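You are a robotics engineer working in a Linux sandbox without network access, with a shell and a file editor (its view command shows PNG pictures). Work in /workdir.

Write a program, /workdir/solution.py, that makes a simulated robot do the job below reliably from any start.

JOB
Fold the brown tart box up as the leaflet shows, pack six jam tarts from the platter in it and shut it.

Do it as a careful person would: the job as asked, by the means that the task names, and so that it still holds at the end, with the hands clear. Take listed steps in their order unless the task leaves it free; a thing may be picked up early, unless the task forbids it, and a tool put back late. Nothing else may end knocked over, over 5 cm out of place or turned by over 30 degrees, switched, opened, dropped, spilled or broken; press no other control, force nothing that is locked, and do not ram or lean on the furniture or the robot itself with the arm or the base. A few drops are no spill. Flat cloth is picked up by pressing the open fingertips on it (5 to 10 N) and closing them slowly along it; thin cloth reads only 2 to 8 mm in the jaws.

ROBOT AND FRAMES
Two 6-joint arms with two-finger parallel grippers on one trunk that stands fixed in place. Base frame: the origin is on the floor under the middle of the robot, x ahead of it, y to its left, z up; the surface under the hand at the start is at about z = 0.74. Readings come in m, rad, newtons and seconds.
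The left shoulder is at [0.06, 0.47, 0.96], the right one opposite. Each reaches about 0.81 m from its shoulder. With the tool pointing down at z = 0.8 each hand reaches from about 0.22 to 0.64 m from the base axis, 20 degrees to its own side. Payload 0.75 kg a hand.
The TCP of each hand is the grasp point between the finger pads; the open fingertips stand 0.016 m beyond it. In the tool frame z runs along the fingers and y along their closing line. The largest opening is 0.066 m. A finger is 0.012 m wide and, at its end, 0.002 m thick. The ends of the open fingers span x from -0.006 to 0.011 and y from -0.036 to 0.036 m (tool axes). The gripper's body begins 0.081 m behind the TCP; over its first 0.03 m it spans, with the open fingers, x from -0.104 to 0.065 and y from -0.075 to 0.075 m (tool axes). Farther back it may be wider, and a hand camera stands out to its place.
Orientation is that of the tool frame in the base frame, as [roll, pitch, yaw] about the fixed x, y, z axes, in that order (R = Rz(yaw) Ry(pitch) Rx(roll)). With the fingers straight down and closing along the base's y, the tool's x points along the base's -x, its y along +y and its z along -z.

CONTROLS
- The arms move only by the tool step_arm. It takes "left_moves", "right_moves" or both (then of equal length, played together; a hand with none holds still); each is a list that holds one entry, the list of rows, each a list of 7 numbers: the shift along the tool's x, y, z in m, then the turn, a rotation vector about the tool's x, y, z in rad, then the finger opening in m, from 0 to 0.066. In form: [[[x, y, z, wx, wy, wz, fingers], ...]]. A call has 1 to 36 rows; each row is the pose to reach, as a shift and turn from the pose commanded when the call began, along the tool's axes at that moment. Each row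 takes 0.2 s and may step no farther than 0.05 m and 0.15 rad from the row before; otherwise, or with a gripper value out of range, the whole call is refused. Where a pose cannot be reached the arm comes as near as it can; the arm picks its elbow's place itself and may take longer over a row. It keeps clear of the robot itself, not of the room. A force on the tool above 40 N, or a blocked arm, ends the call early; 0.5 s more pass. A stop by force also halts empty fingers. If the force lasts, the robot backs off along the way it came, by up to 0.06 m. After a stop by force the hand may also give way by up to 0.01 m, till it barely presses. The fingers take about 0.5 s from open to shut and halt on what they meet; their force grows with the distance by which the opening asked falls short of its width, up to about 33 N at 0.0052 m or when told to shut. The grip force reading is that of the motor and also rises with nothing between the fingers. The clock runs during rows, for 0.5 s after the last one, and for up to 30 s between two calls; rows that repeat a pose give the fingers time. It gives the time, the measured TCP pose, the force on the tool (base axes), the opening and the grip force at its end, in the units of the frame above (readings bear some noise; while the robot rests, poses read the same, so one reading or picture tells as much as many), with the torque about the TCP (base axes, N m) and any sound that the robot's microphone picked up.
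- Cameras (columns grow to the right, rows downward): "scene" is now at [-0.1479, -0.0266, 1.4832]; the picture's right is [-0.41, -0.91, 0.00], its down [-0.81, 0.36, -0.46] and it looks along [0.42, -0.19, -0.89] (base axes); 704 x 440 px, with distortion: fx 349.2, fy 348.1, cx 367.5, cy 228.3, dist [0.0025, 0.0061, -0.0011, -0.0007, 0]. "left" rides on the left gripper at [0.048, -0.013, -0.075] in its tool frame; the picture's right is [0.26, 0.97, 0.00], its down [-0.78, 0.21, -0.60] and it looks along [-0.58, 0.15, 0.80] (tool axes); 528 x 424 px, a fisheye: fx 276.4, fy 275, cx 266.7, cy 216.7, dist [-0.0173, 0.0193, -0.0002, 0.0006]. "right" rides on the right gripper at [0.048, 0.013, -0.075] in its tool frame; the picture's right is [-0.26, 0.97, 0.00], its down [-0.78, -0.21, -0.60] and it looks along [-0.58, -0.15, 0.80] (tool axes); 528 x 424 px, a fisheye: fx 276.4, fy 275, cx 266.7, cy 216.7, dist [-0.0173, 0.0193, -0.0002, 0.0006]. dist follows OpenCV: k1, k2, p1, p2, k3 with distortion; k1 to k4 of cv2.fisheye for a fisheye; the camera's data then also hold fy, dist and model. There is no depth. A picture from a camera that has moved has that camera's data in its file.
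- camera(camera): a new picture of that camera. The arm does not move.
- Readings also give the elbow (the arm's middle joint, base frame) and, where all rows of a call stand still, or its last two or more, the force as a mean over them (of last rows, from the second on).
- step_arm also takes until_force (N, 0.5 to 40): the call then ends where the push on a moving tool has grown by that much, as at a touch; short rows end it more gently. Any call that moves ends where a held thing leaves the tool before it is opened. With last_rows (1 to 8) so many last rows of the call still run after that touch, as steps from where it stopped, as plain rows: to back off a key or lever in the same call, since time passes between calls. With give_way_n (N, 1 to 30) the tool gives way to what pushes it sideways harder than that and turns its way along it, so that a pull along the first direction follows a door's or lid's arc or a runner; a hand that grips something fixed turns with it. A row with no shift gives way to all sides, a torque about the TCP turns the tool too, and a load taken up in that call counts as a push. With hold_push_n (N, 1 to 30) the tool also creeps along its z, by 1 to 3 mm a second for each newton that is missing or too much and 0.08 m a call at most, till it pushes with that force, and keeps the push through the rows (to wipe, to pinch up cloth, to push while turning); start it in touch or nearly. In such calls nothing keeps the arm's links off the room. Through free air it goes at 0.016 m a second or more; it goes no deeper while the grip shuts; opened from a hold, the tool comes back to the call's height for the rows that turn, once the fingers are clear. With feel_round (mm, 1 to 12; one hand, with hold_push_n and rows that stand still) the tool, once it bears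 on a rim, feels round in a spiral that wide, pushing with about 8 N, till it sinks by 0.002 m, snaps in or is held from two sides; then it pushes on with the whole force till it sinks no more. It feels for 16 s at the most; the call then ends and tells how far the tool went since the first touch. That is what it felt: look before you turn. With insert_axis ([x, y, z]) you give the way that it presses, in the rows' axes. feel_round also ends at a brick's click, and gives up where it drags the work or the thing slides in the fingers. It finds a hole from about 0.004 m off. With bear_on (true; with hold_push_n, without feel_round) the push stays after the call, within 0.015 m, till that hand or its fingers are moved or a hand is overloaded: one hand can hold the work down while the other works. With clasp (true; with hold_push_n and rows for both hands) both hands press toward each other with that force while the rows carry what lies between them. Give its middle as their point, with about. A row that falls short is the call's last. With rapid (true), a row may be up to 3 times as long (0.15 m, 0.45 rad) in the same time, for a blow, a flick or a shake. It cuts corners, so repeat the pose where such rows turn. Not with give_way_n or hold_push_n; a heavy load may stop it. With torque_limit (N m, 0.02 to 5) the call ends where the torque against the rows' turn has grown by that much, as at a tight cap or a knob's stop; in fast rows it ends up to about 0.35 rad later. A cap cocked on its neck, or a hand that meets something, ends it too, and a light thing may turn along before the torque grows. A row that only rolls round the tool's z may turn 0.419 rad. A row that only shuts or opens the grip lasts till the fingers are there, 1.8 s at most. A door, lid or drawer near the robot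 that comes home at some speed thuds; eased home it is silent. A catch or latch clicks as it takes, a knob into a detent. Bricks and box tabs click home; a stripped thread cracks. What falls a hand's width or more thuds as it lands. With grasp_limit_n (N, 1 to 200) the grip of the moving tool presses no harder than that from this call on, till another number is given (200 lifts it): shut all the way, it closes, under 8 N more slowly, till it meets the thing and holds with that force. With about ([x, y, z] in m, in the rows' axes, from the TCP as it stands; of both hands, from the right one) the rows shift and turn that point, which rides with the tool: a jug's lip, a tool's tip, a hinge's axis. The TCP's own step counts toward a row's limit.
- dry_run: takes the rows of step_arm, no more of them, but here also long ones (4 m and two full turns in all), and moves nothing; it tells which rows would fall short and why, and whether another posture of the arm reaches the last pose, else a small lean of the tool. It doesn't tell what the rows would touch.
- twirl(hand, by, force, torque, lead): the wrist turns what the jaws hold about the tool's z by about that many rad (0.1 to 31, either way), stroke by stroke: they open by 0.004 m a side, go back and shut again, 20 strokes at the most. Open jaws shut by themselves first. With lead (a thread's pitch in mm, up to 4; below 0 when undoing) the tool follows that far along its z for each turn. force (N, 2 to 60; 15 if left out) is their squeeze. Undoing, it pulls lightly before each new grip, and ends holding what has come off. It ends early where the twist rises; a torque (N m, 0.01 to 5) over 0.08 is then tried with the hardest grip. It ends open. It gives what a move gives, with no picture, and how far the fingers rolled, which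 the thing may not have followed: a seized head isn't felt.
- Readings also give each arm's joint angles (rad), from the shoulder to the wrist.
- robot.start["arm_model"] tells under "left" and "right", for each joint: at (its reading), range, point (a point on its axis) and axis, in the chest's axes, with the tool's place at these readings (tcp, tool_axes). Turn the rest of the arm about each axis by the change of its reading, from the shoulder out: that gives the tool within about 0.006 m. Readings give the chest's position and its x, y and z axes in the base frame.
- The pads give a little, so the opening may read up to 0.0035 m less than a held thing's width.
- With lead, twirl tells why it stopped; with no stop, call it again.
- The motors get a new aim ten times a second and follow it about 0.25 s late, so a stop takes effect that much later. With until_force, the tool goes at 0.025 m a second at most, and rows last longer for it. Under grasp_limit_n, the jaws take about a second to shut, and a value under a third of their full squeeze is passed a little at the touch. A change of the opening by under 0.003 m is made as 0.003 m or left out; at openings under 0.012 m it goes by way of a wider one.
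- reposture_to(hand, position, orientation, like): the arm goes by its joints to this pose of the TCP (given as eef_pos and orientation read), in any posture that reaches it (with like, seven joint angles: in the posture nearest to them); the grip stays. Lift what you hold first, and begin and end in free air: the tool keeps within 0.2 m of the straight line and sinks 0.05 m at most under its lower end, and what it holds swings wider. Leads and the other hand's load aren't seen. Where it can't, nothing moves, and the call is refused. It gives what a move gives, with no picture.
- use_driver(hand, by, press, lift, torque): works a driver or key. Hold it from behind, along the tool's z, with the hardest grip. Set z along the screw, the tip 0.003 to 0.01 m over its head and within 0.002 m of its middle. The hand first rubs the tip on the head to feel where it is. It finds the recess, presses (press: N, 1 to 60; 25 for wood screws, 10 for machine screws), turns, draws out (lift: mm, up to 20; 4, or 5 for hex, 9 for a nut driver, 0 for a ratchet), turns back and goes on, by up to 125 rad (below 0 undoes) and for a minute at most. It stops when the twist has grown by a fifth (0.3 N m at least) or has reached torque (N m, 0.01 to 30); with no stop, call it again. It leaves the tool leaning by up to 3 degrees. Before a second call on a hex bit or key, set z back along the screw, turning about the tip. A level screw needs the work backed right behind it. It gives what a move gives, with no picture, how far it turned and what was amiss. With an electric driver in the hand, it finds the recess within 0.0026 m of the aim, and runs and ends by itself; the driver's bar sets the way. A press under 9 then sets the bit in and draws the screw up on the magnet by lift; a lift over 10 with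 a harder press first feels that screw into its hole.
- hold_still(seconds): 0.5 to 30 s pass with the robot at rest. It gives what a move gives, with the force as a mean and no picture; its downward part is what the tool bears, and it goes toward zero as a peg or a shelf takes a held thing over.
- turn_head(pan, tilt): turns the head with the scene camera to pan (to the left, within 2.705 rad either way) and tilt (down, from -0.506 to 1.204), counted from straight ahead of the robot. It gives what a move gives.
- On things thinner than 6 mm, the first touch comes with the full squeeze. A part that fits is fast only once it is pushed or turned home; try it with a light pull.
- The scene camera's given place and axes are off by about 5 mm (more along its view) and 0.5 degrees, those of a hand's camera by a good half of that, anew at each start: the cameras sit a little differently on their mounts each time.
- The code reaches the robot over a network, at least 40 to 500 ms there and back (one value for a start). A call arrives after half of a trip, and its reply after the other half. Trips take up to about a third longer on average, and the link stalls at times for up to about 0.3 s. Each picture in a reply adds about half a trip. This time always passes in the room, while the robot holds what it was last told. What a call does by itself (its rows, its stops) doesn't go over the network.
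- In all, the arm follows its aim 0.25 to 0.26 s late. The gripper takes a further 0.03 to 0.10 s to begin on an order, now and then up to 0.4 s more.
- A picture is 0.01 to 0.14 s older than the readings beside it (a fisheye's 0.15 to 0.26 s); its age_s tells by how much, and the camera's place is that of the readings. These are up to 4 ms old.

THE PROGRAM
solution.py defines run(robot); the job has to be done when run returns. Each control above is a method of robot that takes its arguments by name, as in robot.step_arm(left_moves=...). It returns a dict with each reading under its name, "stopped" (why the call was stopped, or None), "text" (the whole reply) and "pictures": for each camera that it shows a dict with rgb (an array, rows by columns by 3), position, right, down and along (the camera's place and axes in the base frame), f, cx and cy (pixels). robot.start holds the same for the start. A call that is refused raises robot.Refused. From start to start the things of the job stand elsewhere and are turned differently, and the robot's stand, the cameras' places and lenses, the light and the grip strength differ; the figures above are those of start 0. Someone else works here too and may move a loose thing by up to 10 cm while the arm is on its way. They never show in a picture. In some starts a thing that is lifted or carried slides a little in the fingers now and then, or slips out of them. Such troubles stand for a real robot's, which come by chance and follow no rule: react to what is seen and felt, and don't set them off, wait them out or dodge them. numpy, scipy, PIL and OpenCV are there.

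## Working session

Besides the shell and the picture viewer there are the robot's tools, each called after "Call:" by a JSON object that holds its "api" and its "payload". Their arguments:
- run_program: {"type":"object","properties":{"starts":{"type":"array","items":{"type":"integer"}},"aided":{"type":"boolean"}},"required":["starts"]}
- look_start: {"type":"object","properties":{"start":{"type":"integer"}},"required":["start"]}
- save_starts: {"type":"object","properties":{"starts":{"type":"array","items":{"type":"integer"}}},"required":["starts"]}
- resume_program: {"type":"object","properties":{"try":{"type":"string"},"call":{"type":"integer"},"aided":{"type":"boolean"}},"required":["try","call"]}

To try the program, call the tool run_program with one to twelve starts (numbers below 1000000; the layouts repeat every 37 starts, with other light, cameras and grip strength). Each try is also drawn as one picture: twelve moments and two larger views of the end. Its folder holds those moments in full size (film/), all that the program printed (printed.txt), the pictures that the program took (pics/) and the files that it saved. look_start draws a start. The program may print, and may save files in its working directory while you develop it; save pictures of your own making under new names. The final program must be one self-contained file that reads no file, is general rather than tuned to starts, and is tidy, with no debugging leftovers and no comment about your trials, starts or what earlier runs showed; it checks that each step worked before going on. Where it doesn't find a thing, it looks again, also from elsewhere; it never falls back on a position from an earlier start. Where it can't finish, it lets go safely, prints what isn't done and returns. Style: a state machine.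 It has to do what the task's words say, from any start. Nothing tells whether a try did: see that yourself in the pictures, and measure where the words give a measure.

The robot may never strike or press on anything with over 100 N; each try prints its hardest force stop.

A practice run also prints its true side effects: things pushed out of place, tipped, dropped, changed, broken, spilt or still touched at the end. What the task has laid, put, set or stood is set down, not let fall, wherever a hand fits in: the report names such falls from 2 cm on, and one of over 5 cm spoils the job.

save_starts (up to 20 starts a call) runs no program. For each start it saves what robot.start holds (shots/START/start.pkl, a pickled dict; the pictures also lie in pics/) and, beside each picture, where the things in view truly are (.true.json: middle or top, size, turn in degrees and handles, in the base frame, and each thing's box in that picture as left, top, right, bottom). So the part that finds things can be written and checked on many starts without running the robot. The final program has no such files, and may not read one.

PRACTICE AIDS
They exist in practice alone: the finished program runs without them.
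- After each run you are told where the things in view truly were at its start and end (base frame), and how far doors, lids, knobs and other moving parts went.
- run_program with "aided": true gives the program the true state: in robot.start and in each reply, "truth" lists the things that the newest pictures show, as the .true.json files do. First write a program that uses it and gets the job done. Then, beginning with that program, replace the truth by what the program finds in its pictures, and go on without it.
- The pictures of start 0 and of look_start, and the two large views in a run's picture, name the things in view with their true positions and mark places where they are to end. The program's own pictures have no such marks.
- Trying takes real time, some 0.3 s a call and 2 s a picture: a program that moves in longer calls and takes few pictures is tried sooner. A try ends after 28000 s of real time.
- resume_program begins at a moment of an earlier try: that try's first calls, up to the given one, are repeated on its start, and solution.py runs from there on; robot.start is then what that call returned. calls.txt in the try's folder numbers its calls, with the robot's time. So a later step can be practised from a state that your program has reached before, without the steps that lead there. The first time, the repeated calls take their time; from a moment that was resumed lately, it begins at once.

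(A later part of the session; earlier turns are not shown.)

```bash
cd /workdir; cat src/j_*.py src/k_*.py
```

```text
# ---------------------------------------------------------------- putting the box where the hands reach it

def apart(a, b):
    """How far two places of the box are from each other, a turn counted at the distance of its corners."""
    return np.linalg.norm((np.asarray(a) - b) * [1, 1, 0.2], axis=-1)


def gap_to(thing, frame, angles):
    return thing.distance(box_points(panel_poses(frame, angles))).min() if thing else np.inf


def standing_sides(scene):
    return [s for s in SIDES if scene.angles[SIDES[s] + " side"] > 55]


class Stage:
    """Pieces of work that share a place of the box, and the place where the arms do them best, if there is one."""

    def __init__(self, reaches, place=None, leeway=1.0):
        self.reaches, self.leeway = reaches, leeway
        self.place = place and np.array([place[0], place[1], place[2] * DEG])

    def choose(self, scene, reaches, thorough=False):
        """The nearest place to the best one that the box can be brought to and that suits some work."""
        start, things, obstacles, reaches = scene.estimate.place, scene.things, scene.obstacles, list(reaches)
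        best = start.copy() if self.place is None else self.place.copy()
        flat = box_points(panel_poses(BASE, scene.angles)) - BASE[0]

        def room(place):
            outline = table_frame(place)[0] + flat @ rot_z(place[2]).T
            on_bench = (outline.min(0)[:2] > scene.bench_from).all()
            return min(thing.distance(outline).min() for thing in things) if on_bench else -1

        on_the_way = min(room(start), 0.008) - 0.002
        for spare, grid in ((0.012, 0.015), (0.004, 0.015), (0.002, 0.006))[:2 + thorough]:
            turns = np.arange(-0.72, 0.72, 6 * grid) if standing_sides(scene) else [start[2] - best[2]]
            shifts = np.arange(-0.15, 0.151, grid), np.arange(-0.15, 0.151, 0.015)
            places = best + list(itertools.product(*shifts, turns))
            places = places[np.argsort(apart(places, best))]
            for place in places[apart(places, best) < apart(places[0], best) + 0.15]:
                if room(place) < 0.003 + 1.25 * spare:
                    continue
                failed = next((r for r in reaches if not r.posture(table_frame(place), obstacles, spare=spare)), None)
                if failed:
                    reaches.sort(key=lambda reach: reach is not failed)
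                elif all(room(start + (place - start) * t) > on_the_way for t in (0.2, 0.4, 0.6, 0.8)):
                    return place
        return None

    def make_room(self, scene, *needed):
        """Sees to it that the box stands where the next piece of work, and if it can be the whole stage, can be done."""
        def suits(reaches, spare=0.0):
            return all(reach.posture(scene.frame, scene.obstacles, spare=spare) for reach in reaches)

        whole, needed = self.reaches + list(needed), needed or self.reaches
        if scene.stage is not self:
            scene.stage, target = self, self.choose(scene, whole)
            best = scene.frame if self.place is None else table_frame(self.place)
            for name in PUSHES:
                if target is None and name not in scene.pushed and gap_to(getattr(scene, name), best, scene.angles) < 0.06:
                    push_aside(scene, name)
                    target = self.choose(scene, whole)
            if target is not None and (apart(scene.estimate.place, target) > self.leeway or not suits(whole, 0.004)):
                move_box(scene, target)
        for attempt in range(3):
            if suits(needed) and (attempt or min(gap_to(thing, scene.frame, scene.angles) for thing in scene.things) > 0.009):
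                return
            target = self.choose(scene, whole)
            target = self.choose(scene, needed, thorough=True) if target is None else target
            if target is None:
                break
            move_box(scene, target)
        if not suits(needed):
            raise Trouble("there is no room to work on the box")


def move_box(scene, target):
    """Slides the box to a place with the right hand: by a side wall if it can, else under the fingertips."""
    def slide(hold, turn):
        shift = scene.in_box_frame(table_frame(target)[0])
        count = int(max(np.linalg.norm(shift) / 15, abs(turn) / 3.5)) + 2
        return [hold.swung(np.zeros(3), EZ, turn * t).moved(shift * t) for t in np.linspace(0, 1, count)]

    def reach(hold, turn):
        first, *_, last = slide(hold, turn)
        return Reach("right", [first.drawn_back(60), first, last, last.drawn_back(60)])

    scene.park("left")
    turn = wrap(target[2] - scene.estimate.place[2]) / DEG
    walls = [(side_hold(s, min(scene.angles[SIDES[s] + " side"] + bent, 92), y, lean, 20).opened(26 + bent), turn)
             for bent in (0, 10, 20) for s in standing_sides(scene)
             for y, lean in ((-10, 0), (-30, -18), (10, 18), (-45, -35), (45, 0))]
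    floor = [(Hold((0, y, 3.5), -EZ, closing, 60), 0) for y in (0, -50) for closing in (EX, EY)]
    option = next((option for options in (walls, floor) for spare in (0.01, 0.002) for option in options
                   if reach(*option).posture(scene.frame, scene.obstacles, spare=spare)), None)
    if option is None:
        raise Trouble("the box can't be reached to move it")
    (hold, turn), work = option, Work(scene, reach(*option))
    work.approach(hold.drawn_back(60))
    cargo = [scene.in_box_frame(spot) * MM for spot in scene.tarts if scene.holds(spot)]
    scene.tarts = [spot for spot in scene.tarts if not scene.holds(spot)]
    if option in walls:
        way = slide(hold.but(width=3, grip=0), turn)
        work.arrive(hold)
        work.take_card(way[0])
        scene.estimate.put_box(target, 6 * MM)
        work.carry(way)
        work.let_go(hold.width, 60)
    else:
        way = slide(hold, turn)
        push = 7 * unit(way[-1].middle - way[0].middle) - 24 * EZ
        work.arrive(hold.drawn_back(5))
        scene.estimate.put_box((*target[:2], scene.estimate.place[2]), 10 * MM)
        work.do([hold.but(push=12 * -EZ)] + [hold.but(push=push) for hold in way[:1] + way + way[-1:]], rest=0)
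        work.lift_off(100)
    scene.look("right")
    scene.tarts += [scene.frame[0] + scene.frame[1] @ spot for spot in cargo]


def platter_pushes(platter):
    """The way to push the platter, and holds for shut fingers on its edge, in line with its middle."""
    edge = platter.centre - BASE[0] - min(platter.half[:2] / (abs(platter.axes[1, :2]) + 1e-6)) * EY
    away = unit((platter.centre - shoulder("right")) * (1, 1, 0))
    return EY, [Hold(edge / MM + (0, -4, 5), sind(lean) * away - cosd(lean) * EZ, EY, 0) for lean in (10, 20, 30)]


def leaflet_pushes(leaflet):
    """The way to push the leaflet, and holds for shut fingers low on its face."""
    face, back = leaflet.centre - BASE[0] + leaflet.axes @ (-0.049, 0, -0.07), unit(leaflet.axes[:, 0] * (1, 1, 0))
    return back, [Hold(face / MM, sind(lean) * back - cosd(lean) * EZ, cross(EZ, back), 0) for lean in (48, 40, 32)]


PUSHES = {"leaflet": leaflet_pushes, "platter": platter_pushes}
ASIDE = 40      # how far a thing is pushed to make room, which leaves it about in its place


def push_aside(scene, name):
    """Pushes the platter or the leaflet half of the way, sees how far it has gone, and pushes it the rest."""
    def stroke(depth):
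        return [touch.moved(shift * way + rise * EZ) for shift, rise in ((-22, 70), (-22, 0), (depth, 0),
                                                                          (depth - 12, 0), (depth - 22, 70))]

    scene.park(*HANDS)
    scene.see_things(scene.rig.picture("scene"))
    start, (way, touches) = getattr(scene, name).centre, PUSHES[name](getattr(scene, name))
    blocks = [SHOULDER_PLATE] + [block for block in box_blocks(scene.estimate.poses()) if block.centre[2] > TABLE_Z + 4 * MM]
    blocks += [scene.leaflet] * bool(name == "platter" and scene.leaflet)
    scene.pushed.add(name)
    for touch in touches:
        reach = Reach("right", stroke(ASIDE + 10))
        if reach.posture(BASE, blocks, spare=0.003):
            break
    else:
        return
    depth = gone = 0
    for total in (ASIDE / 2, ASIDE):
        depth += total - gone
        above, before, *push, lifted = stroke(depth)
        work = Work(scene, reach, BASE, blocks)
        work.approach(above, look=False)
        work.arrive(before)
        getattr(scene, name).centre = start + total * MM * way
        work.do(push, step=0.006)
        work.do([lifted])
        scene.park("right")
        scene.see_things(scene.rig.picture("scene"))
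        gone = np.clip(np.linalg.norm(getattr(scene, name).centre - start) / MM, total - 14, ASIDE)
    scene.look(spread=10 * MM)


# ---------------------------------------------------------------- learning the arms' errors

# Views of the box: the hand camera's place, what it looks at, and its turn.
VIEWS = {"right": (((-100, 80, 200), (0, 60, 0), 35), ((80, 0, 170), (0, 40, 0), -35),
                   ((-50, -250, 200), (0, -200, 0), 75), ((0, -190, 130), (0, -90, 0), 0)),
         "left": (((0, 280, 240), (0, 80, 0), 0), ((-60, 220, 200), (0, 100, 0), 40),
                  ((-70, 270, 170), (0, 100, 0), -30), ((-110, 210, 130), (-20, 110, 0), 90))}


def view_hold(hand, eye, target, turn):
    """The hold from which a hand's camera has a target just beyond the fingertips."""
    sight = tool_axes(np.array([-0.2, 0.15 * SIDE[hand], 0.9]), EY)
    axes = tool_axes(np.subtract(target, eye), rot_z(turn * DEG) @ EY) @ sight.T
    return Hold(eye + axes @ (-44, 13 * SIDE[hand], 91), axes[:, 2], axes[:, 1], 66)


def calibrate(scene, hand, views):
    """Looks at the box from several postures, which tells how the arm and its camera are off."""
    used = 0
    for view in views:
        reach = Reach(hand, [view_hold(hand, *view)], ways=(1,))
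        if not reach.posture(scene.frame, scene.obstacles, gap=0.025):
            continue
        Work(scene, reach).approach(reach.holds[0], look=False)
        pictures = [scene.rig.picture("scene"), scene.rig.picture(hand)]
        scene.estimate.fit_fingers(pictures[1], scene.rig.arms[hand].width)
        fit = Fit(scene.estimate, pictures)
        if fit.agreement()[1] > 0.7:
            used += 1
        else:
            fit.undo()
            scene.look()
    return used
# ---------------------------------------------------------------- the side walls and their ears

def ear_name(s, end):
    return f"{SIDES[s]} {'front' if end > 0 else 'back'} ear"


def pinch_seam(s, end, kind):
    """Where a flat flap is pinched up: an ear, the side wall by that ear's edge, or by its own edge."""
    ear, inset = (56.1, 5.5) if end > 0 else (51.4, 8)
    return {"ear": (Seam(s * 114, end * EAR_Y, end * EY, ear), inset),
            "lever": (Seam(s * SIDE_X, end * 106, s * EX, 41.6), 12),
            "wall": (Seam(s * SIDE_X, end * 70, s * EX, 43.5), 12)}[kind]


def pinch_reach(s, end, kind):
    seam, inset = pinch_seam(s, end, kind)
    return Reach("right", [seam.hold(-inset, z, lean, min(66, seam.length + inset + 5))
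                           for z, lean in ((70, 0), (3.5, -3), (3.5, 20), (3.5, 40))])


def pinch_up(scene, s, end, kind):
    """One fingertip pins the card inside a crease; the other pad takes the flap's edge and rolls it up."""
    (seam, inset), fold = pinch_seam(s, end, kind), ear_name(s, end) if kind == "ear" else SIDES[s] + " side"
    squeeze, most = (5 if kind == "ear" else 10), (40 if kind == "wall" else 38)

    def pinned(lean, width, grip=None, push=PIN, z=3.5):
        return seam.hold(-inset, z, lean, min(66, width), grip=grip, push=push)

    work = Work(scene, pinch_reach(s, end, kind))
    work.approach(pinned(0, seam.length + inset + 5, push=0, z=70))
    angle = scene.angles[fold]
    span = inset + seam.length * cosd(angle) + 1.5 * sind(angle)
    lean = -1.8 / (span + 5) / DEG
    work.arrive(pinned(lean, span + 5, push=0, z=7))
    scene.estimate.expect(ear_name(s, end), scene.angles[ear_name(s, end)], 5)
    scene.estimate.expect(fold, angle + 13, 9)
    work.do([pinned(lean, span + 5, push=0, z=4)] + [pinned(lean, span + 5)] * 3
            + [pinned(lean, span, span - 8)] * 6, squeeze, rest=0)
    held = work.width
    kept = work.do([pinned(a, held - max(a, 0) * 0.08, held - 11) for a in steps(lean, 24, 3.5)], squeeze, rest=0)
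    held, lean = work.width, 24
    if kept:
        kept = work.do([pinned(a, held - (a - 24) * 0.15, held - 12) for a in steps(24, most, 4)], 5)
        held, lean = work.width, most
    if kept:
        inset = (seam.origin - work.fingertip(-1)) @ seam.out
        work.do([pinned(a, held, held - 9, 0.7 * PIN) for a in steps(most, most - 20, 6)], 5, rest=0)
        lean = most - 20
    work.do([pinned(lean, held + 3, push=PIN / 2), pinned(lean, held + 6, push=0, z=6),
             pinned(lean, held + 12, push=0, z=15), pinned(lean, held + 12, push=0, z=65)], 5, rest=2)
    scene.look("right", 6 * MM)


def wall_seam(s, end):
    return Seam(s * SIDE_X, end * EAR_Y, s * EX, 43.5)


def crease_reach(s, end):
    seam = wall_seam(s, end)
    return Reach("right", [seam.hold(-3, 70, 0, 52), seam.hold(-3, 5, 0, 52), seam.on_flap(115, 20),
                           seam.on_flap(137, 15)])


def crease_side(scene, s, end, most=137):
    """Clamps a raised side wall across its ear's hinge and folds it far over, so that it stays up."""
    seam, fold = wall_seam(s, end), SIDES[s] + " side"
    work = Work(scene, crease_reach(s, end))
    work.approach(seam.hold(-3, 70, 0, 52))
    angle = scene.angles[fold]
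    wide, radius = seam.length * cosd(angle) + 14, max(seam.length * (1 - sind(angle)), 14)
    work.arrive(seam.hold(-3, 5.5, 0, wide))
    scene.estimate.expect(fold, angle + 10, 12)
    scene.estimate.expect(ear_name(s, end), 10, 8)
    work.do([seam.hold(-3 + 1.5 * t, 5.5 + (radius - 5.5) * t * t, 0, wide + (3 - wide) * t,
                       grip=max(0, wide - (3 + wide) * t)) for t in steps(0, 1, 1 / 8)], rest=2)
    if 0.8 < work.width < 7:
        radius = work.fingertip()[2] - 8.5
        scene.estimate.expect(fold, 72, 6)
        work.do([seam.on_flap(a, radius) for a in [*steps(90, most - 6, 5), most - 6, *steps(most - 6, most, 2)]])
        work.do([seam.on_flap(a, radius + 5) for a in steps(most, 82, 6.5)], rest=0)
    work.let_go(26, 60)
    scene.look("right", 8 * MM)


# The sweeping fingertip's way round a corner, inward of the side wall and beyond its end, and the hand's lean.
SWEEP = ((-24, 7, 4), (-17, 16, 4), (-9, 23, 4), (0, 27, 4), (9, 27, 4), (17, 23, 5), (24, 16, 5), (29, 8, 6),
         (32, 0, 7), (34, -7, 8), (35, -13, 9), (35, -18, 10), (34, -22, 11))
SWEEP_BACK = ((33, -10, 9), (31, 4, 7), (29, 18, 6), (27, 30, 5))


def corner_hold(s, end, inward, beyond, lean, z=3.5, push=PIN):
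    """One fingertip pins the floor near a corner; the other stands as from a pair of compasses."""
    span = np.array([-s * (inward - 30), end * (beyond + 30), 0.0])
    seam = Seam(s * (SIDE_X - 30), end * (EAR_Y - 30), unit(span))
    return seam.hold(0, z, lean, min(66, np.linalg.norm(span)), push=push)


def sweep_reach(s, end):
    return Reach("right", [corner_hold(s, end, *SWEEP[0], z=80)] + [corner_hold(s, end, *key) for key in SWEEP[::3]])


def sweep_ear(scene, s, end):
    """Sweeps an ear round its hinge into the box."""
    work = Work(scene, sweep_reach(s, end))
    work.approach(corner_hold(s, end, *SWEEP[0], z=80, push=0))
    work.arrive(corner_hold(s, end, *SWEEP[0], z=8, push=0))
    scene.estimate.expect(ear_name(s, end), 62, 12)
    scene.estimate.expect(SIDES[s] + " side", scene.angles[SIDES[s] + " side"], 3)
    work.do([corner_hold(s, end, *SWEEP[0], z=4, push=0)]
            + [corner_hold(s, end, *key) for key in SWEEP[:1] + SWEEP + SWEEP[-1:] * 3 + SWEEP_BACK], rest=0)
    work.do([corner_hold(s, end, *SWEEP_BACK[-1], z=z, push=push) for z, push in ((3.5, PIN / 2), (6, 0), (80, 0))],
            rest=2)
    scene.look("right", 5 * MM)


def pin_reach(lean, bearing):
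    """The left fingertips on the flat front wall, leaning toward their shoulder."""
    way = np.r_[heading(bearing), 0]
    pin = Hold((0, 125, 3.5), -(cosd(lean) * EZ + sind(lean) * way), cross(way, EZ), 10, push=PIN)
    return Reach("left", [pin.drawn_back(80), pin])


PIN_FRONT = Choice(pin_reach, list(itertools.product((18, 26, 34, 42), (120, 100, 140))))


def hold_box_down(scene, reach):
    """Has the left hand press on the box, and keep pressing while the right one works."""
    if scene.steady and scene.steady[1] == scene.rig.stops and scene.steady[0].arm.force[2] > 8:
        return
    scene.let_box_go()
    if clearance("left", [scene.rig.arms["left"].true_joints], OPEN, [TABLE], scene.other_arm("left"))[0] < 0.05 \
            or not reach.posture(scene.frame, scene.obstacles, scene.other_arm("left"), gap=0.03):
        scene.park("right")
    work, hold = Work(scene, reach), reach.holds[-1]
    work.approach(reach.holds[0])
    work.arrive(hold.moved(7 * EZ).but(push=0))
    work.do([hold.moved(2 * EZ).but(push=0), hold.but(push=hold.push / 2), hold, hold])
    scene.steady = (work, scene.rig.stops)
    if abs(work.fingertip()[2] - hold.middle[2]) > 6:
        raise Trouble("the left hand doesn't bear on the box")


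def vee_hold(s, ear, extra=0):
    """The fingers astride a back corner, one on the side wall and one on the ear."""
    side, name = SIDES[s] + " side", ear_name(s, -1)
    poses = panel_poses((np.zeros(3), np.eye(3)), {side: 88, name: ear})
    a, b, apex = (poses[panel][1] / MM + poses[panel][0] @ (s * (SIDE_X + 26), y - EAR_Y, -1.5)
                  for panel, y in ((side, 34), (name, -34), (side, 0)))
    up = poses[side][0] @ (s * EX)
    across = cross(up, unit(b - a))
    return Hold((a + b) / 2 + 10 * across * np.sign(across @ (apex - a)), -up, b - a,
                min(66, np.linalg.norm(b - a) + extra))


def vee_entry(s, side, ear):
    return vee_hold(s, ear, 6).moved((s * (43.5 * cosd(side) + 7), -8, 0))


def squeeze_reach(s):
    first = vee_entry(s, 71, 63)
    return Reach("right", [first.drawn_back(55), first] + [vee_hold(s, ear) for ear in (66, 120, 165)])


def squeeze_ear(scene, s, most):
    """Squeezes a back ear against its side wall, so that it stays square and the back wall can pass it."""
    side, name = SIDES[s] + " side", ear_name(s, -1)
    work = Work(scene, squeeze_reach(s))
    work.approach(vee_entry(s, scene.angles[side], scene.angles[name]).drawn_back(55))
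    ear = scene.angles[name]
    first = vee_entry(s, scene.angles[side], ear)
    work.arrive(first)
    scene.estimate.expect(name, 87, 8)
    scene.estimate.expect(side, scene.angles[side], 4)
    work.do([first.moved(-s * 10 * EX)] + [vee_hold(s, a, -2) for a in steps(ear, 115, 5)]
            + [vee_hold(s, a, np.interp(a, (140, most), (-2, 0))) for a in steps(115, most, 5)], rest=2)
    work.do([vee_hold(s, a) for a in steps(most, 85, 8)] + [first, first.drawn_back(55)], rest=2)
    scene.look("right", 3 * MM)


def side_reaches(s, end):
    return [pinch_reach(s, end, kind) for kind in ("ear", "lever", "wall")] + [crease_reach(s, end)]


EAR_REACHES = [PIN_FRONT] + [squeeze_reach(s) for s in SIDES] + [sweep_reach(s, end) for s in SIDES for end in (1, -1)]

# ---------------------------------------------------------------- breaking the long creases

def tipped_forward(s, lean, angle):
    """The box tipped by a side wall.  It slides forward meanwhile, as the table's drag helps to turn it."""
    hold = side_hold(s, 76, 82, lean, 17, push=np.interp(angle, (0, 35, 55), (0, 4, 15)))
    return hold.swung((0, FRONT_Y, 1.5), -EX, angle)


def front_crease_reach(s, lean):
    first = tipped_forward(s, lean, 0).opened(28)
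    return Reach("right", [first.drawn_back(50), first] + [tipped_forward(s, lean, a).moved(8 * EY) for a in (31, 62)])


FRONT_CREASE = Choice(front_crease_reach, ((-1, -14), (-1, -9), (-1, -20), (1, -25), (1, -35), (1, -45)))


def break_front_crease(scene, most=62):
    """Tips the box over its front crease by a side wall, so that the front wall stands off the table."""
    (s, lean), reach = FRONT_CREASE.pick(scene)
    work, side = Work(scene, reach), SIDES[s] + " side"
    work.approach(reach.holds[0])
    work.arrive(reach.holds[1])
    work.take_card(tipped_forward(s, lean, 0))
    scene.estimate.expect("front", 22, 9)
    scene.estimate.expect(side, scene.angles[side], 3)
    work.carry([tipped_forward(s, lean, a).moved(min(a / 4, 10) * EY) for a in steps(0, most, 5)]
               + [tipped_forward(s, lean, a).moved(10 * EY) for a in [most, most, *steps(most, 0, 6)]], rest=0)
    work.let_go(28, 50)
    scene.look("right", 10 * MM)


def curl_holds(front, most=118, out=20):
    """From astride the raised front flap: clamping its inner wall, and folding that over with its crease on the table."""
    seam, slant = Seam(-30, FRONT_Y, EY), front + out
    crease, down, up = seam.point(0, 1.5) + 49.8 * seam.toward(front), seam.point(49.8, 1.5), seam.point(46, 14)
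    wide, radius = 37.3 * cosd(slant) + 5 * sind(slant) + 9, 39.3 - 37.3 * sind(slant)
    along, closing = -seam.toward(90 - out), seam.toward(-out)
    start = crease + 4 * seam.toward(front) + 3.5 * seam.toward(front + 90)
    end = crease - radius * along - 1.5 * closing
    clamp = [Hold(start + (end - start) * t * t, along, closing, wide + (3 - wide) * t, -1,
                  grip=max(0, wide - (3 + wide) * t)) for t in np.linspace(0, 1, 8)]
    fold = ([seam.on_flap(90 - out + (10 + out) * t, radius, crease + (down - crease) * t, push=12 * t)
             for t in steps(0, 1, 1 / 6)]
            + [seam.on_flap(a, radius, down, push=12) for a in [100, 100, *steps(100, most, 5), most, most]])
    back = [seam.on_flap(most + (105 - most) * t, radius, down + (up - down) * t * t) for t in steps(0, 1, 1 / 6)]
    return clamp, fold, back


def curl_reach():
    clamp, fold, _ = curl_holds(24)
    return Reach("right", [clamp[0].drawn_back(50), clamp[0], fold[3], fold[-1]])


def curl_inner_wall(scene):
    work = Work(scene, curl_reach())
    work.approach(curl_holds(scene.angles["front"])[0][0].drawn_back(50))
    clamp, fold, back = curl_holds(scene.angles["front"])
    work.arrive(clamp[0])
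    for name, angle, spread in (("front", 15, 5), ("top", 1, 2), ("inner", 50, 14)):
        scene.estimate.expect(name, angle, spread)
    work.do(clamp[1:], rest=2)
    if 0.8 < work.width < 7:
        work.do(fold + back, rest=0)
    work.let_go(22, 65)
    scene.look("right", 8 * MM)


def tipped_back(ear, angle, side=80):
    hold = on_panel("near front ear", {"near side": side, "near front ear": ear}, (-SIDE_X - 18, EAR_Y + 30, 0),
                    (cosd(12), -sind(12), 0), push=np.interp(angle, (68, 82), (0, 16)))
    return hold.swung((0, BACK_Y, 1.5), EX, angle).moved(np.interp(angle, (0, 15, 65, 80), (0, 2, 2, 0)) * EZ)


def back_crease_reach():
    first = tipped_back(63, 0, 71).opened(24)
    return Reach("right", [first.drawn_back(70), first, tipped_back(63, 46), tipped_back(63, 92)])


def break_back_crease(scene, most=92):
    """Tips the tray up over its back crease by a front ear, so that the lid stands off the table."""
    def first():
        return tipped_back(scene.angles["near front ear"], 0, scene.angles["near side"])

    work = Work(scene, back_crease_reach())
    work.approach(first().opened(24).drawn_back(70))
    ear = scene.angles["near front ear"]
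    work.do([first().opened(24)], rest=0)
    work.take_card(first())
    for fold, angle, spread in (("back", 24, 9), ("lid", -1, 4), ("near front ear", ear, 4),
                                ("near side", scene.angles["near side"], 4)):
        scene.estimate.expect(fold, angle, spread)
    work.carry([tipped_back(ear, a) for a in [*steps(0, most, 5), most, most, *steps(most, 0, 6)]])
    work.let_go()
    scene.look("right", 8 * MM)
```

```bash
cd /workdir; cat src/l_*.py src/m_*.py
```

```text
# ---------------------------------------------------------------- the double front wall

# The left hand rolls the curled flap up and over with one fingertip, pushes the near side wall in with the other,
# and then turns about the first until it stands astride the wall.  A row holds the front, top and inner folds,
# the fingertip's radius on the inner wall and its x, the hand's lean outward and sideways, its twist, the opening,
# the push on the inner wall and the push across the box.
ROLL = np.array([(15, 1, 57, 20, -66, 37, 10, 2, 66, 0, 0),
                 (19, 3, 75, 20, -66, 33, 16, 6, 66, 2, 0),
                 (32, 5, 84, 20, -66, 26, 26, 13, 66, 3.5, 0),
                 (60, 6, 87, 20, -65, 16, 34, 18, 66, 4, 0),
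                 (61, 6, 87, 20, -62, 16, 36, 18, 42, 4, 1.2),
                 (90, 6, 88, 20, -62, 16, 34, 18, 42, 5, 1.2),
                 (90, 9, 105, 22, -62, 17, 28, 20, 41, 7, 1.2),
                 (90, 9, 107, 23, -62, 18, 24, 15, 62, 7, 0),
                 (90, 9, 107, 23, -62, 22, 18, -30, 66, 7, 0),
                 (90, 9, 107, 23, -62, 26, 14, -90, 66, 7, 0),
                 (90, 9, 110, 23, -62, 27, 14, -90, 34, 7, 0)])
# Then it closes on the wall: the top and inner folds, the radius, the leans, the outer pad's gap and the push.
TUCK = np.array([(9, 110, 25, 27, 14, 4, 7), (15, 130, 26, 22, 15, 1, 8), (30, 135, 26, 13, 18, 0, 8),
                 (57, 123, 26, 5, 21, 1, 7), (57, 123, 22, 4, 21, 1, 10)])


def on_inner_wall(front, top, inner, radius):
    """The y and z of a point on the inner wall's outer face."""
    total = front + top + inner
    return ((FRONT_Y, 1.5) + 43 * heading(front) + 6.8 * heading(front + top) + radius * heading(total)
            + 1.5 * heading(total - 90))


def roll_hold(front, top, inner, radius, x, out, side, twist, width, push, across, lead=0):
    total = front + top + inner
    along, closing = -unit([-np.tan(side * DEG), np.tan(out * DEG), 1]), rot_z(twist * DEG) @ EX
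    normal = np.r_[0, heading(total - 90)]
    tip = np.r_[x, on_inner_wall(front, top, inner, radius)]
    tip += (lead + 5 * abs(tool_axes(along, closing)[:, 0] @ normal)) * normal
    return Hold(tip, along, closing, width, 1, push=np.r_[across, push * heading(min(total + 78, 262))])


def tuck_hold(top, inner, radius, out, side, gap, push):
    (y, z), (along, closing) = on_inner_wall(90, top, inner, radius), leaning(out, side)
    return Hold((-62, y, z), along, -closing, (FRONT_Y + 1.5 + gap - y) / cosd(out), 1, push=-push * EZ)


def astride(width, x=-50, z=9, gap=0, out=7, side=23, **options):
    """The left fingers astride the front wall, with the outer pad's end at a gap from it."""
    along, closing = leaning(out, side)
    return Hold((x, FRONT_Y + 1.5 + gap, z), along, -closing, width, -1, **options)


def ridge_hold(z, push=0):
    """Both right fingertips side by side on the front wall's top."""
    return Hold((48, FRONT_Y - 4.7, z), -unit([np.tan(6 * DEG), np.tan(2 * DEG), 1]), rot_z(122 * DEG) @ EY, 12,
                push=push)


def far_side_reach(y, lean):
    first = side_hold(1, 78, y, lean, 13).opened(26)
    return Reach("right", [first.drawn_back(55), first, side_hold(1, 91, y, lean, 13)])


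FAR_SIDE = Choice(far_side_reach, ((-35, -18), (-55, -25), (-60, -35)))


def front_reaches():
    """The right hand on the far side wall, the left one on the front flap, the right one on the ridge."""
    first = roll_hold(*ROLL[0], lead=12)
    return [FAR_SIDE,
            Reach("left", [first.drawn_back(55), first] + [roll_hold(*row) for row in ROLL[2:]]
                  + [tuck_hold(*TUCK[-1]), astride(38, gap=6), astride(30, gap=6).drawn_back(70)]),
            Reach("right", [ridge_hold(100), ridge_hold(45)])]


def through(rows, hold, count=5):
    return [hold(*row) for a, b in zip(rows, rows[1:]) for row in [*blend(a, b, count), b]]


def roll_rows(angles):
    """The rows of the roll, begun from the folds as they stand."""
    rows = ROLL.copy()
    rows[0, :3] = [angles[fold] for fold in ("front", "top", "inner")]
    rows[1:, :3] = np.maximum(rows[1:, :3], rows[0, :3] + (2, 0, 8))
    for lean in (5, 6, 7):
        rows[:3, lean] = np.interp(rows[:3, :3].sum(1), ROLL[:4, :3].sum(1), ROLL[:4, lean])
    return rows


def roll_front_wall(scene):
    """Raises the front wall over the ears and folds its inner wall down; returns the left hand, which clamps both."""
    grip, reach = FAR_SIDE.pick(scene)

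    def far_side_hold(angle):
        return side_hold(1, angle, *grip, 13, push=36)

    scene.park("left")
    right, side = Work(scene, reach), max(scene.angles["far side"] + 4, 75)
    right.approach(far_side_hold(side).opened(26).drawn_back(55))
    right.arrive(far_side_hold(side).opened(26))
    right.take_card(far_side_hold(side))
    right.do([far_side_hold(side)] * 2, rest=2)

    left = Work(scene, front_reaches()[1])
    left.approach(roll_hold(*roll_rows(scene.angles)[0], lead=12).drawn_back(55))
    rows = roll_rows(scene.angles)
    left.arrive(roll_hold(*rows[0], lead=12))
    for fold, angle in (("front", 50), ("top", 15), ("inner", 75)):
        scene.estimate.expect(fold, angle, 15)
    left.do(through(rows[:4], roll_hold, 4))
    right.frame = left.frame
    right.do([far_side_hold(a) for a in steps(side, 91, 5)])
    left.do(through(rows[3:7], roll_hold, 4))
    left.do(through(rows[6:], roll_hold))
    left.do(through(TUCK[:4], tuck_hold), 12)
    last = tuck_hold(*TUCK[-1])
    left.do([last.but(grip=19)] * 2 + [last.but(grip=0)] * 5)
    for _ in range(5):
        if left.width > 10.5:
            left.do([last.but(grip=0)] * 5)
    if not 7 < left.width < 17:
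        raise Trouble("the inner wall didn't fold down against the front wall")
    right.do([far_side_hold(90)], rest=0)
    right.let_go(26, 55)
    for fold, angle, spread in (("front", 90, 1), ("top", 55, 3), ("inner", 123, 3), ("far side", 88, 2),
                                ("near side", 87, 2), ("far front ear", 90, 1), ("near front ear", 90, 1)):
        scene.estimate.expect(fold, angle, spread)
    return left


class RidgePress:
    """The right hand pressing on the front wall's narrow top, steered so that it stays there."""

    def __init__(self, scene):
        self.work, self.offset = Work(scene, front_reaches()[2]), np.zeros(3)
        self.work.approach(ridge_hold(100), look=False)

    def land(self):
        self.work.look(5 * MM)
        self.work.arrive(ridge_hold(57))
        self.offset[:] = 0
        self.press(12, 22, 30)

    def press(self, *pushes):
        for push in pushes:
            hold = ridge_hold(47.5, push)
            self.work.do([hold.moved(self.offset)] * 2)
            tip = self.work.fingertip()
            if tip[2] < 42:
                self.work.do([hold.but(push=0).moved(-8 * EY), ridge_hold(100)], rest=2)
                raise Slip("the right hand slid off the front wall")
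            self.offset[:2] = np.clip(self.offset[:2] - 0.8 * (tip - hold.middle)[:2], -5, 5)

    def lift(self):
        self.work.do([ridge_hold(47.5, 16).moved(self.offset), ridge_hold(52), ridge_hold(100)], rest=2)


def latch_front_wall(scene, left):
    """Works the tabs down into their slots; True once they have clicked home.

    While the right hand presses, each squeeze of the left brings the tabs over the slots and each easing lets
    them sink."""
    ridge, firm = RidgePress(scene), astride(9.8, out=3, grip=0)
    scene.rig.heard = ""
    for landing in range(3):
        try:
            ridge.land()
            left.frame = scene.frame
            if landing == 0:
                width = left.width + 6
                left.do([astride(width, -62, 24, out=4, side=21)] * 3)
                left.do([astride(width, -56, 16, 1, 3, push=-5 * EZ), astride(width, gap=1, out=3, push=-5 * EZ)], rest=2)
            for pushes in ((37, 44), (44,), (48,), (52,), (52,)):
                if "click" not in scene.rig.heard:
                    left.do([firm] * 6)
                    ridge.press(*pushes)
                    left.do([astride(12, out=3)] * 4)
            if "click" in scene.rig.heard:
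                left.do([astride(30, gap=8)] * 3)
                ridge.press(48, 54)
                ridge.lift()
                left.do([astride(30, gap=8).drawn_back(70)], rest=2)
                return True
            left.do([firm] * 6)
            ridge.lift()
        except Slip:
            left.do([left.last.but(grip=0)] * 4)
    return False
# ---------------------------------------------------------------- the lid's wings and flap

RAISED = {"back": 25, "lid": -2}        # about how the lid stands once its crease is broken


def brace_reach(lean=26):
    """The left fingertips, wide apart, on the front wall's top."""
    hold = Hold((-20, 100.5 - 5.15 * cosd(lean), 46 + 5.15 * sind(lean)), (0, -sind(lean), -cosd(lean)), EX, 64, push=PIN)
    return Reach("left", [hold.drawn_back(70), hold], ways=(-1,))


def held_fold(panel, point, along, angles, stages):
    """Holds that grip a panel as it stands and carry it through stages of the folds."""
    holds = [on_panel(panel, angles, point, along)]
    for stage in stages:
        total = sum(abs(stage[fold] - angles.get(fold, 0)) for fold in stage)
        for t in [*steps(0, 1, 6 / max(total, 6)), 1]:
            part = {fold: (1 - t) * angles.get(fold, 0) + t * stage[fold] for fold in stage}
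            holds.append(on_panel(panel, {**angles, **part}, point, along))
        angles = {**angles, **stage}
    return holds


def wing_twist(s):
    """Folding a wing in the air, from its end, far enough for it to be hemmed."""
    wing = SIDES[s] + " wing"
    return lambda angles: held_fold(wing, (s * (WING_X + 26), -310, 0), (-sind(10), cosd(10), 0), angles,
                                    [{"back": 45, wing: 10}, {wing: 114}, {wing: 57, "back": angles["back"]}])


def flap_fold(angles):
    """Folding the flap only so far that it will still press on the front wall and keep the lid shut."""
    return held_fold("flap", (20, -355, 0), EY, angles,
                     [{"flap": 40}, {"back": 10, "flap": 75}, {"flap": 102}, {"flap": 56, "back": 14}])


def lid_lift(angles):
    """Raising the lid by its far wing, so that it stands off the table."""
    return held_fold("far wing", (WING_X + 20, -255, 0), (-cosd(50), sind(50), 0), angles, [{"back": 88}, {"back": 24}])


def held_reach(holds):
    first = holds[0].opened(28)
    return Reach("right", [first.drawn_back(50), first] + holds[4::5])


def fold_by_grip(scene, holds_for, results):
    """Grips a panel of the lid, carries it through its holds and lets go; `results` are the folds to expect."""
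    work = Work(scene, held_reach(holds_for(scene.angles)))
    work.approach(holds_for(scene.angles)[0].opened(28).drawn_back(50))
    holds = holds_for(scene.angles)
    work.arrive(holds[0].opened(28))
    work.take_card(holds[0])
    for fold, (angle, spread) in results.items():
        scene.estimate.expect(fold, angle, spread)
    work.carry(holds[1:])
    work.let_go(28, 55)
    scene.look("right", 3 * MM)


def hem_hold(s, angle, push=PIN, z=3.5, extra=0):
    """One fingertip pins the lid, the other presses the wing over."""
    skew = -20 * (s > 0)
    tip, edge = (radius * heading(angle) + 1.5 * heading(angle - 90) + (40, -1.5) for radius in (25, 35.5))
    lean = min(np.arctan2(tip[1], tip[0]) / DEG, np.interp(angle, (70, 120), (4, 36)))
    width = (edge if angle < 90 + lean else tip) @ heading(lean)
    hold = Seam(s * WING_X, -255, s * EX).hold(-40, z + 5 * abs(sind(skew)), lean, min(66, width + extra), push=push)
    return hold.swung(hold.middle, hold.axes[:, 1], skew)


def hem_reach(s):
    return Reach("right", [hem_hold(s, 57, 0, 110, 9), hem_hold(s, 57, extra=9), hem_hold(s, 120), hem_hold(s, 174)])


def hem_wing(scene, s, most):
    """Presses a wing nearly flat onto the lid, so that it stays square and finds its way into the tray."""
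    wing = SIDES[s] + " wing"
    work = Work(scene, hem_reach(s))
    work.approach(hem_hold(s, scene.angles[wing], 0, 110, 9))
    angle = min(scene.angles[wing], 85)
    work.do([hem_hold(s, angle, 0, 8, 9)], step=0.012)
    scene.estimate.expect("back", 1, 4)
    scene.estimate.expect("lid", 0, 2)
    work.do([hem_hold(s, angle, 0, 4, 9)] + [hem_hold(s, angle, extra=9)] * 2
            + [hem_hold(s, a) for a in steps(angle, most, 4)], rest=2)
    scene.estimate.expect(wing, 90, 9)
    work.do([hem_hold(s, a) for a in steps(most, 85, 7)]
            + [hem_hold(s, 85, push, z, 9) for push, z in ((PIN / 2, 3.5), (0, 6), (0, 100))], rest=2)
    scene.look("right", 3 * MM)


LID_REACHES = ([brace_reach(), held_reach(flap_fold(RAISED)), held_reach(lid_lift({"far wing": 92}))]
               + [reach for s in SIDES for reach in (held_reach(wing_twist(s)(RAISED)), hem_reach(s))])

# ---------------------------------------------------------------- shutting the lid
# `swing` is the lid's whole turn from flat: 90 when upright and 180 when shut.

CLEAR_OF_FLAP = 40      # how far the left hand leans out for the flap to pass it


def lid_frame(swing, bent=0):
    """The lid's hinge, the way along the lid and its outer face's normal; the back wall rises first."""
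    back = min(swing - bent, 90)
    return (np.array([0, BACK_Y - 43.4 * cosd(back), 1.5 + 43.4 * sind(back)]),
            np.array([0, -cosd(swing), sind(swing)]), np.array([0, -sind(swing), -cosd(swing)]))


def behind_lid(swing, gap=0, bent=0):
    """The right fingertips pushing the lid from behind; its own hinge may be bent already."""
    (hinge, along, normal), dip = lid_frame(swing, bent), np.interp(swing, (20, 180), (38, 85))
    radius, x = np.interp(swing, (110, 150), (168, 130)), np.interp(swing, (90, 150), (0, 40))
    fingers = unit([-np.tan(10 * DEG), cosd(dip), -sind(dip)])
    gap += (1.5 + (193.5 - radius) * np.tan(np.clip(dip + 22 - swing, 0, 50) * DEG)
            + 5 * abs(tool_axes(fingers, EX)[:, 0] @ normal))
    return Hold(hinge + radius * along + x * EX + gap * normal, fingers, EX, 24)


def over_flap(swing, radius, gap=0, push=0, width=40):
    """One left fingertip on the lid, the other in front of the flap at a radius from the lid's hinge."""
    (hinge, along, normal), (fingers, closing) = lid_frame(swing), leaning(20, 12)
    tip = hinge + (radius - width * closing @ along) * along + (2.5 + gap) * normal - 35 * EX
    return Hold(tip, fingers, closing, width, -1, push=push)


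def backstop(gap):
    return Hold((-30, BACK_Y - 6.2 - gap, 32), (0, sind(25), -cosd(25)), EX, 60)


def shut_reaches(first=12, bent=0):
    """The right hand behind the lid, the left one over the flap, the right one behind the back wall."""
    behind = [behind_lid(a, 0, bent) for a in np.linspace(first, 158, 5)]
    return [Reach("right", [behind[0].drawn_back(50)] + behind),
            Reach("left", [over_flap(158, 224, 8).moved((0, 15, 25)), over_flap(165, 222), over_flap(172, 178),
                           over_flap(180, 214)]),
            Reach("right", [backstop(15).drawn_back(60), backstop(0)])]


def swing_lid_over(scene):
    """The right hand swings the lid over, the left one takes it, the right one backs the box; returns both."""
    estimate, bent = scene.estimate, max(0, scene.angles["lid"])
    first = max(12, scene.angles["back"] + bent - 8)
    reaches = shut_reaches(first, bent)
    right = Work(scene, reaches[0])
    right.approach(reaches[0].holds[0])
    right.arrive(reaches[0].holds[1])
    estimate.expect("back", 90, 1.5 + bent / 10)
    estimate.expect("lid", 68, 5)
    estimate.expect("flap", scene.angles["flap"], 6)
    right.do([behind_lid(a, 0, bent) for a in steps(first, 146, 5)])
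    scene.let_box_go()
    right.do([behind_lid(a) for a in steps(146, 158, 4)])
    left = Work(scene, reaches[1])
    left.approach(reaches[1].holds[0])
    if scene.angles["back"] + scene.angles["lid"] < 148:
        raise Trouble("the lid didn't come over")
    left.arrive(over_flap(158, 224, 8))
    left.do([over_flap(a, 222) for a in (158, 162, 165)])
    right.do([behind_lid(158, 15), behind_lid(158).moved((0, -40, 50))])
    estimate.expect("lid", 76, 3)
    right = Work(scene, reaches[2])
    right.approach(reaches[2].holds[0], look=False)
    right.arrive(backstop(8))
    right.do([backstop(0)])
    return left, right


def tuck_flap(left):
    """Bends the flap in and lowers it behind the front wall; True once it is in."""
    offset = np.zeros(3)
    for radius in (188, 185, 182, 179):
        for r in (radius + 12, radius + 3, radius, radius)[2 * (radius < 188):]:
            hold = over_flap(165, r)
            left.do([hold.moved(offset)], step=0.005)
            offset += 0.9 * (hold.middle - left.fingertip()) * (1, 1, 0)
        left.do([over_flap(a, radius).moved(offset) for a in steps(165, 172.5, 1.1)])
        if left.fingertip()[2] < left.last.middle[2] + 6:
            return True
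        left.do([over_flap(165, radius).moved(offset)], step=0.01)
    return False


def press_lid_home(left, swing=172.5):
    left.do([over_flap(swing, 214)], step=0.008)
    left.do([over_flap(a, 214) for a in steps(swing, 180, 2)] + [over_flap(180, 214, push=20)] * 2, rest=2)
    left.do([over_flap(180, 214, 3), over_flap(180, 214, 3).moved((0, 30, 80))], rest=2)


def on_lid(z, push=0):
    """The left fingertips on the lid's front end."""
    return Hold((-35, 70, z), (sind(12), -sind(20), -cosd(20)), EX, 50, push=push)


def lid_press_reach():
    return Reach("left", [on_lid(150).moved(50 * EY), on_lid(85), on_lid(44)])


def press_lid_again(work):
    work.do([on_lid(85), on_lid(46)] + [on_lid(44, 20)] * 2 + [on_lid(48), on_lid(110)], rest=2, step=0.012)
```

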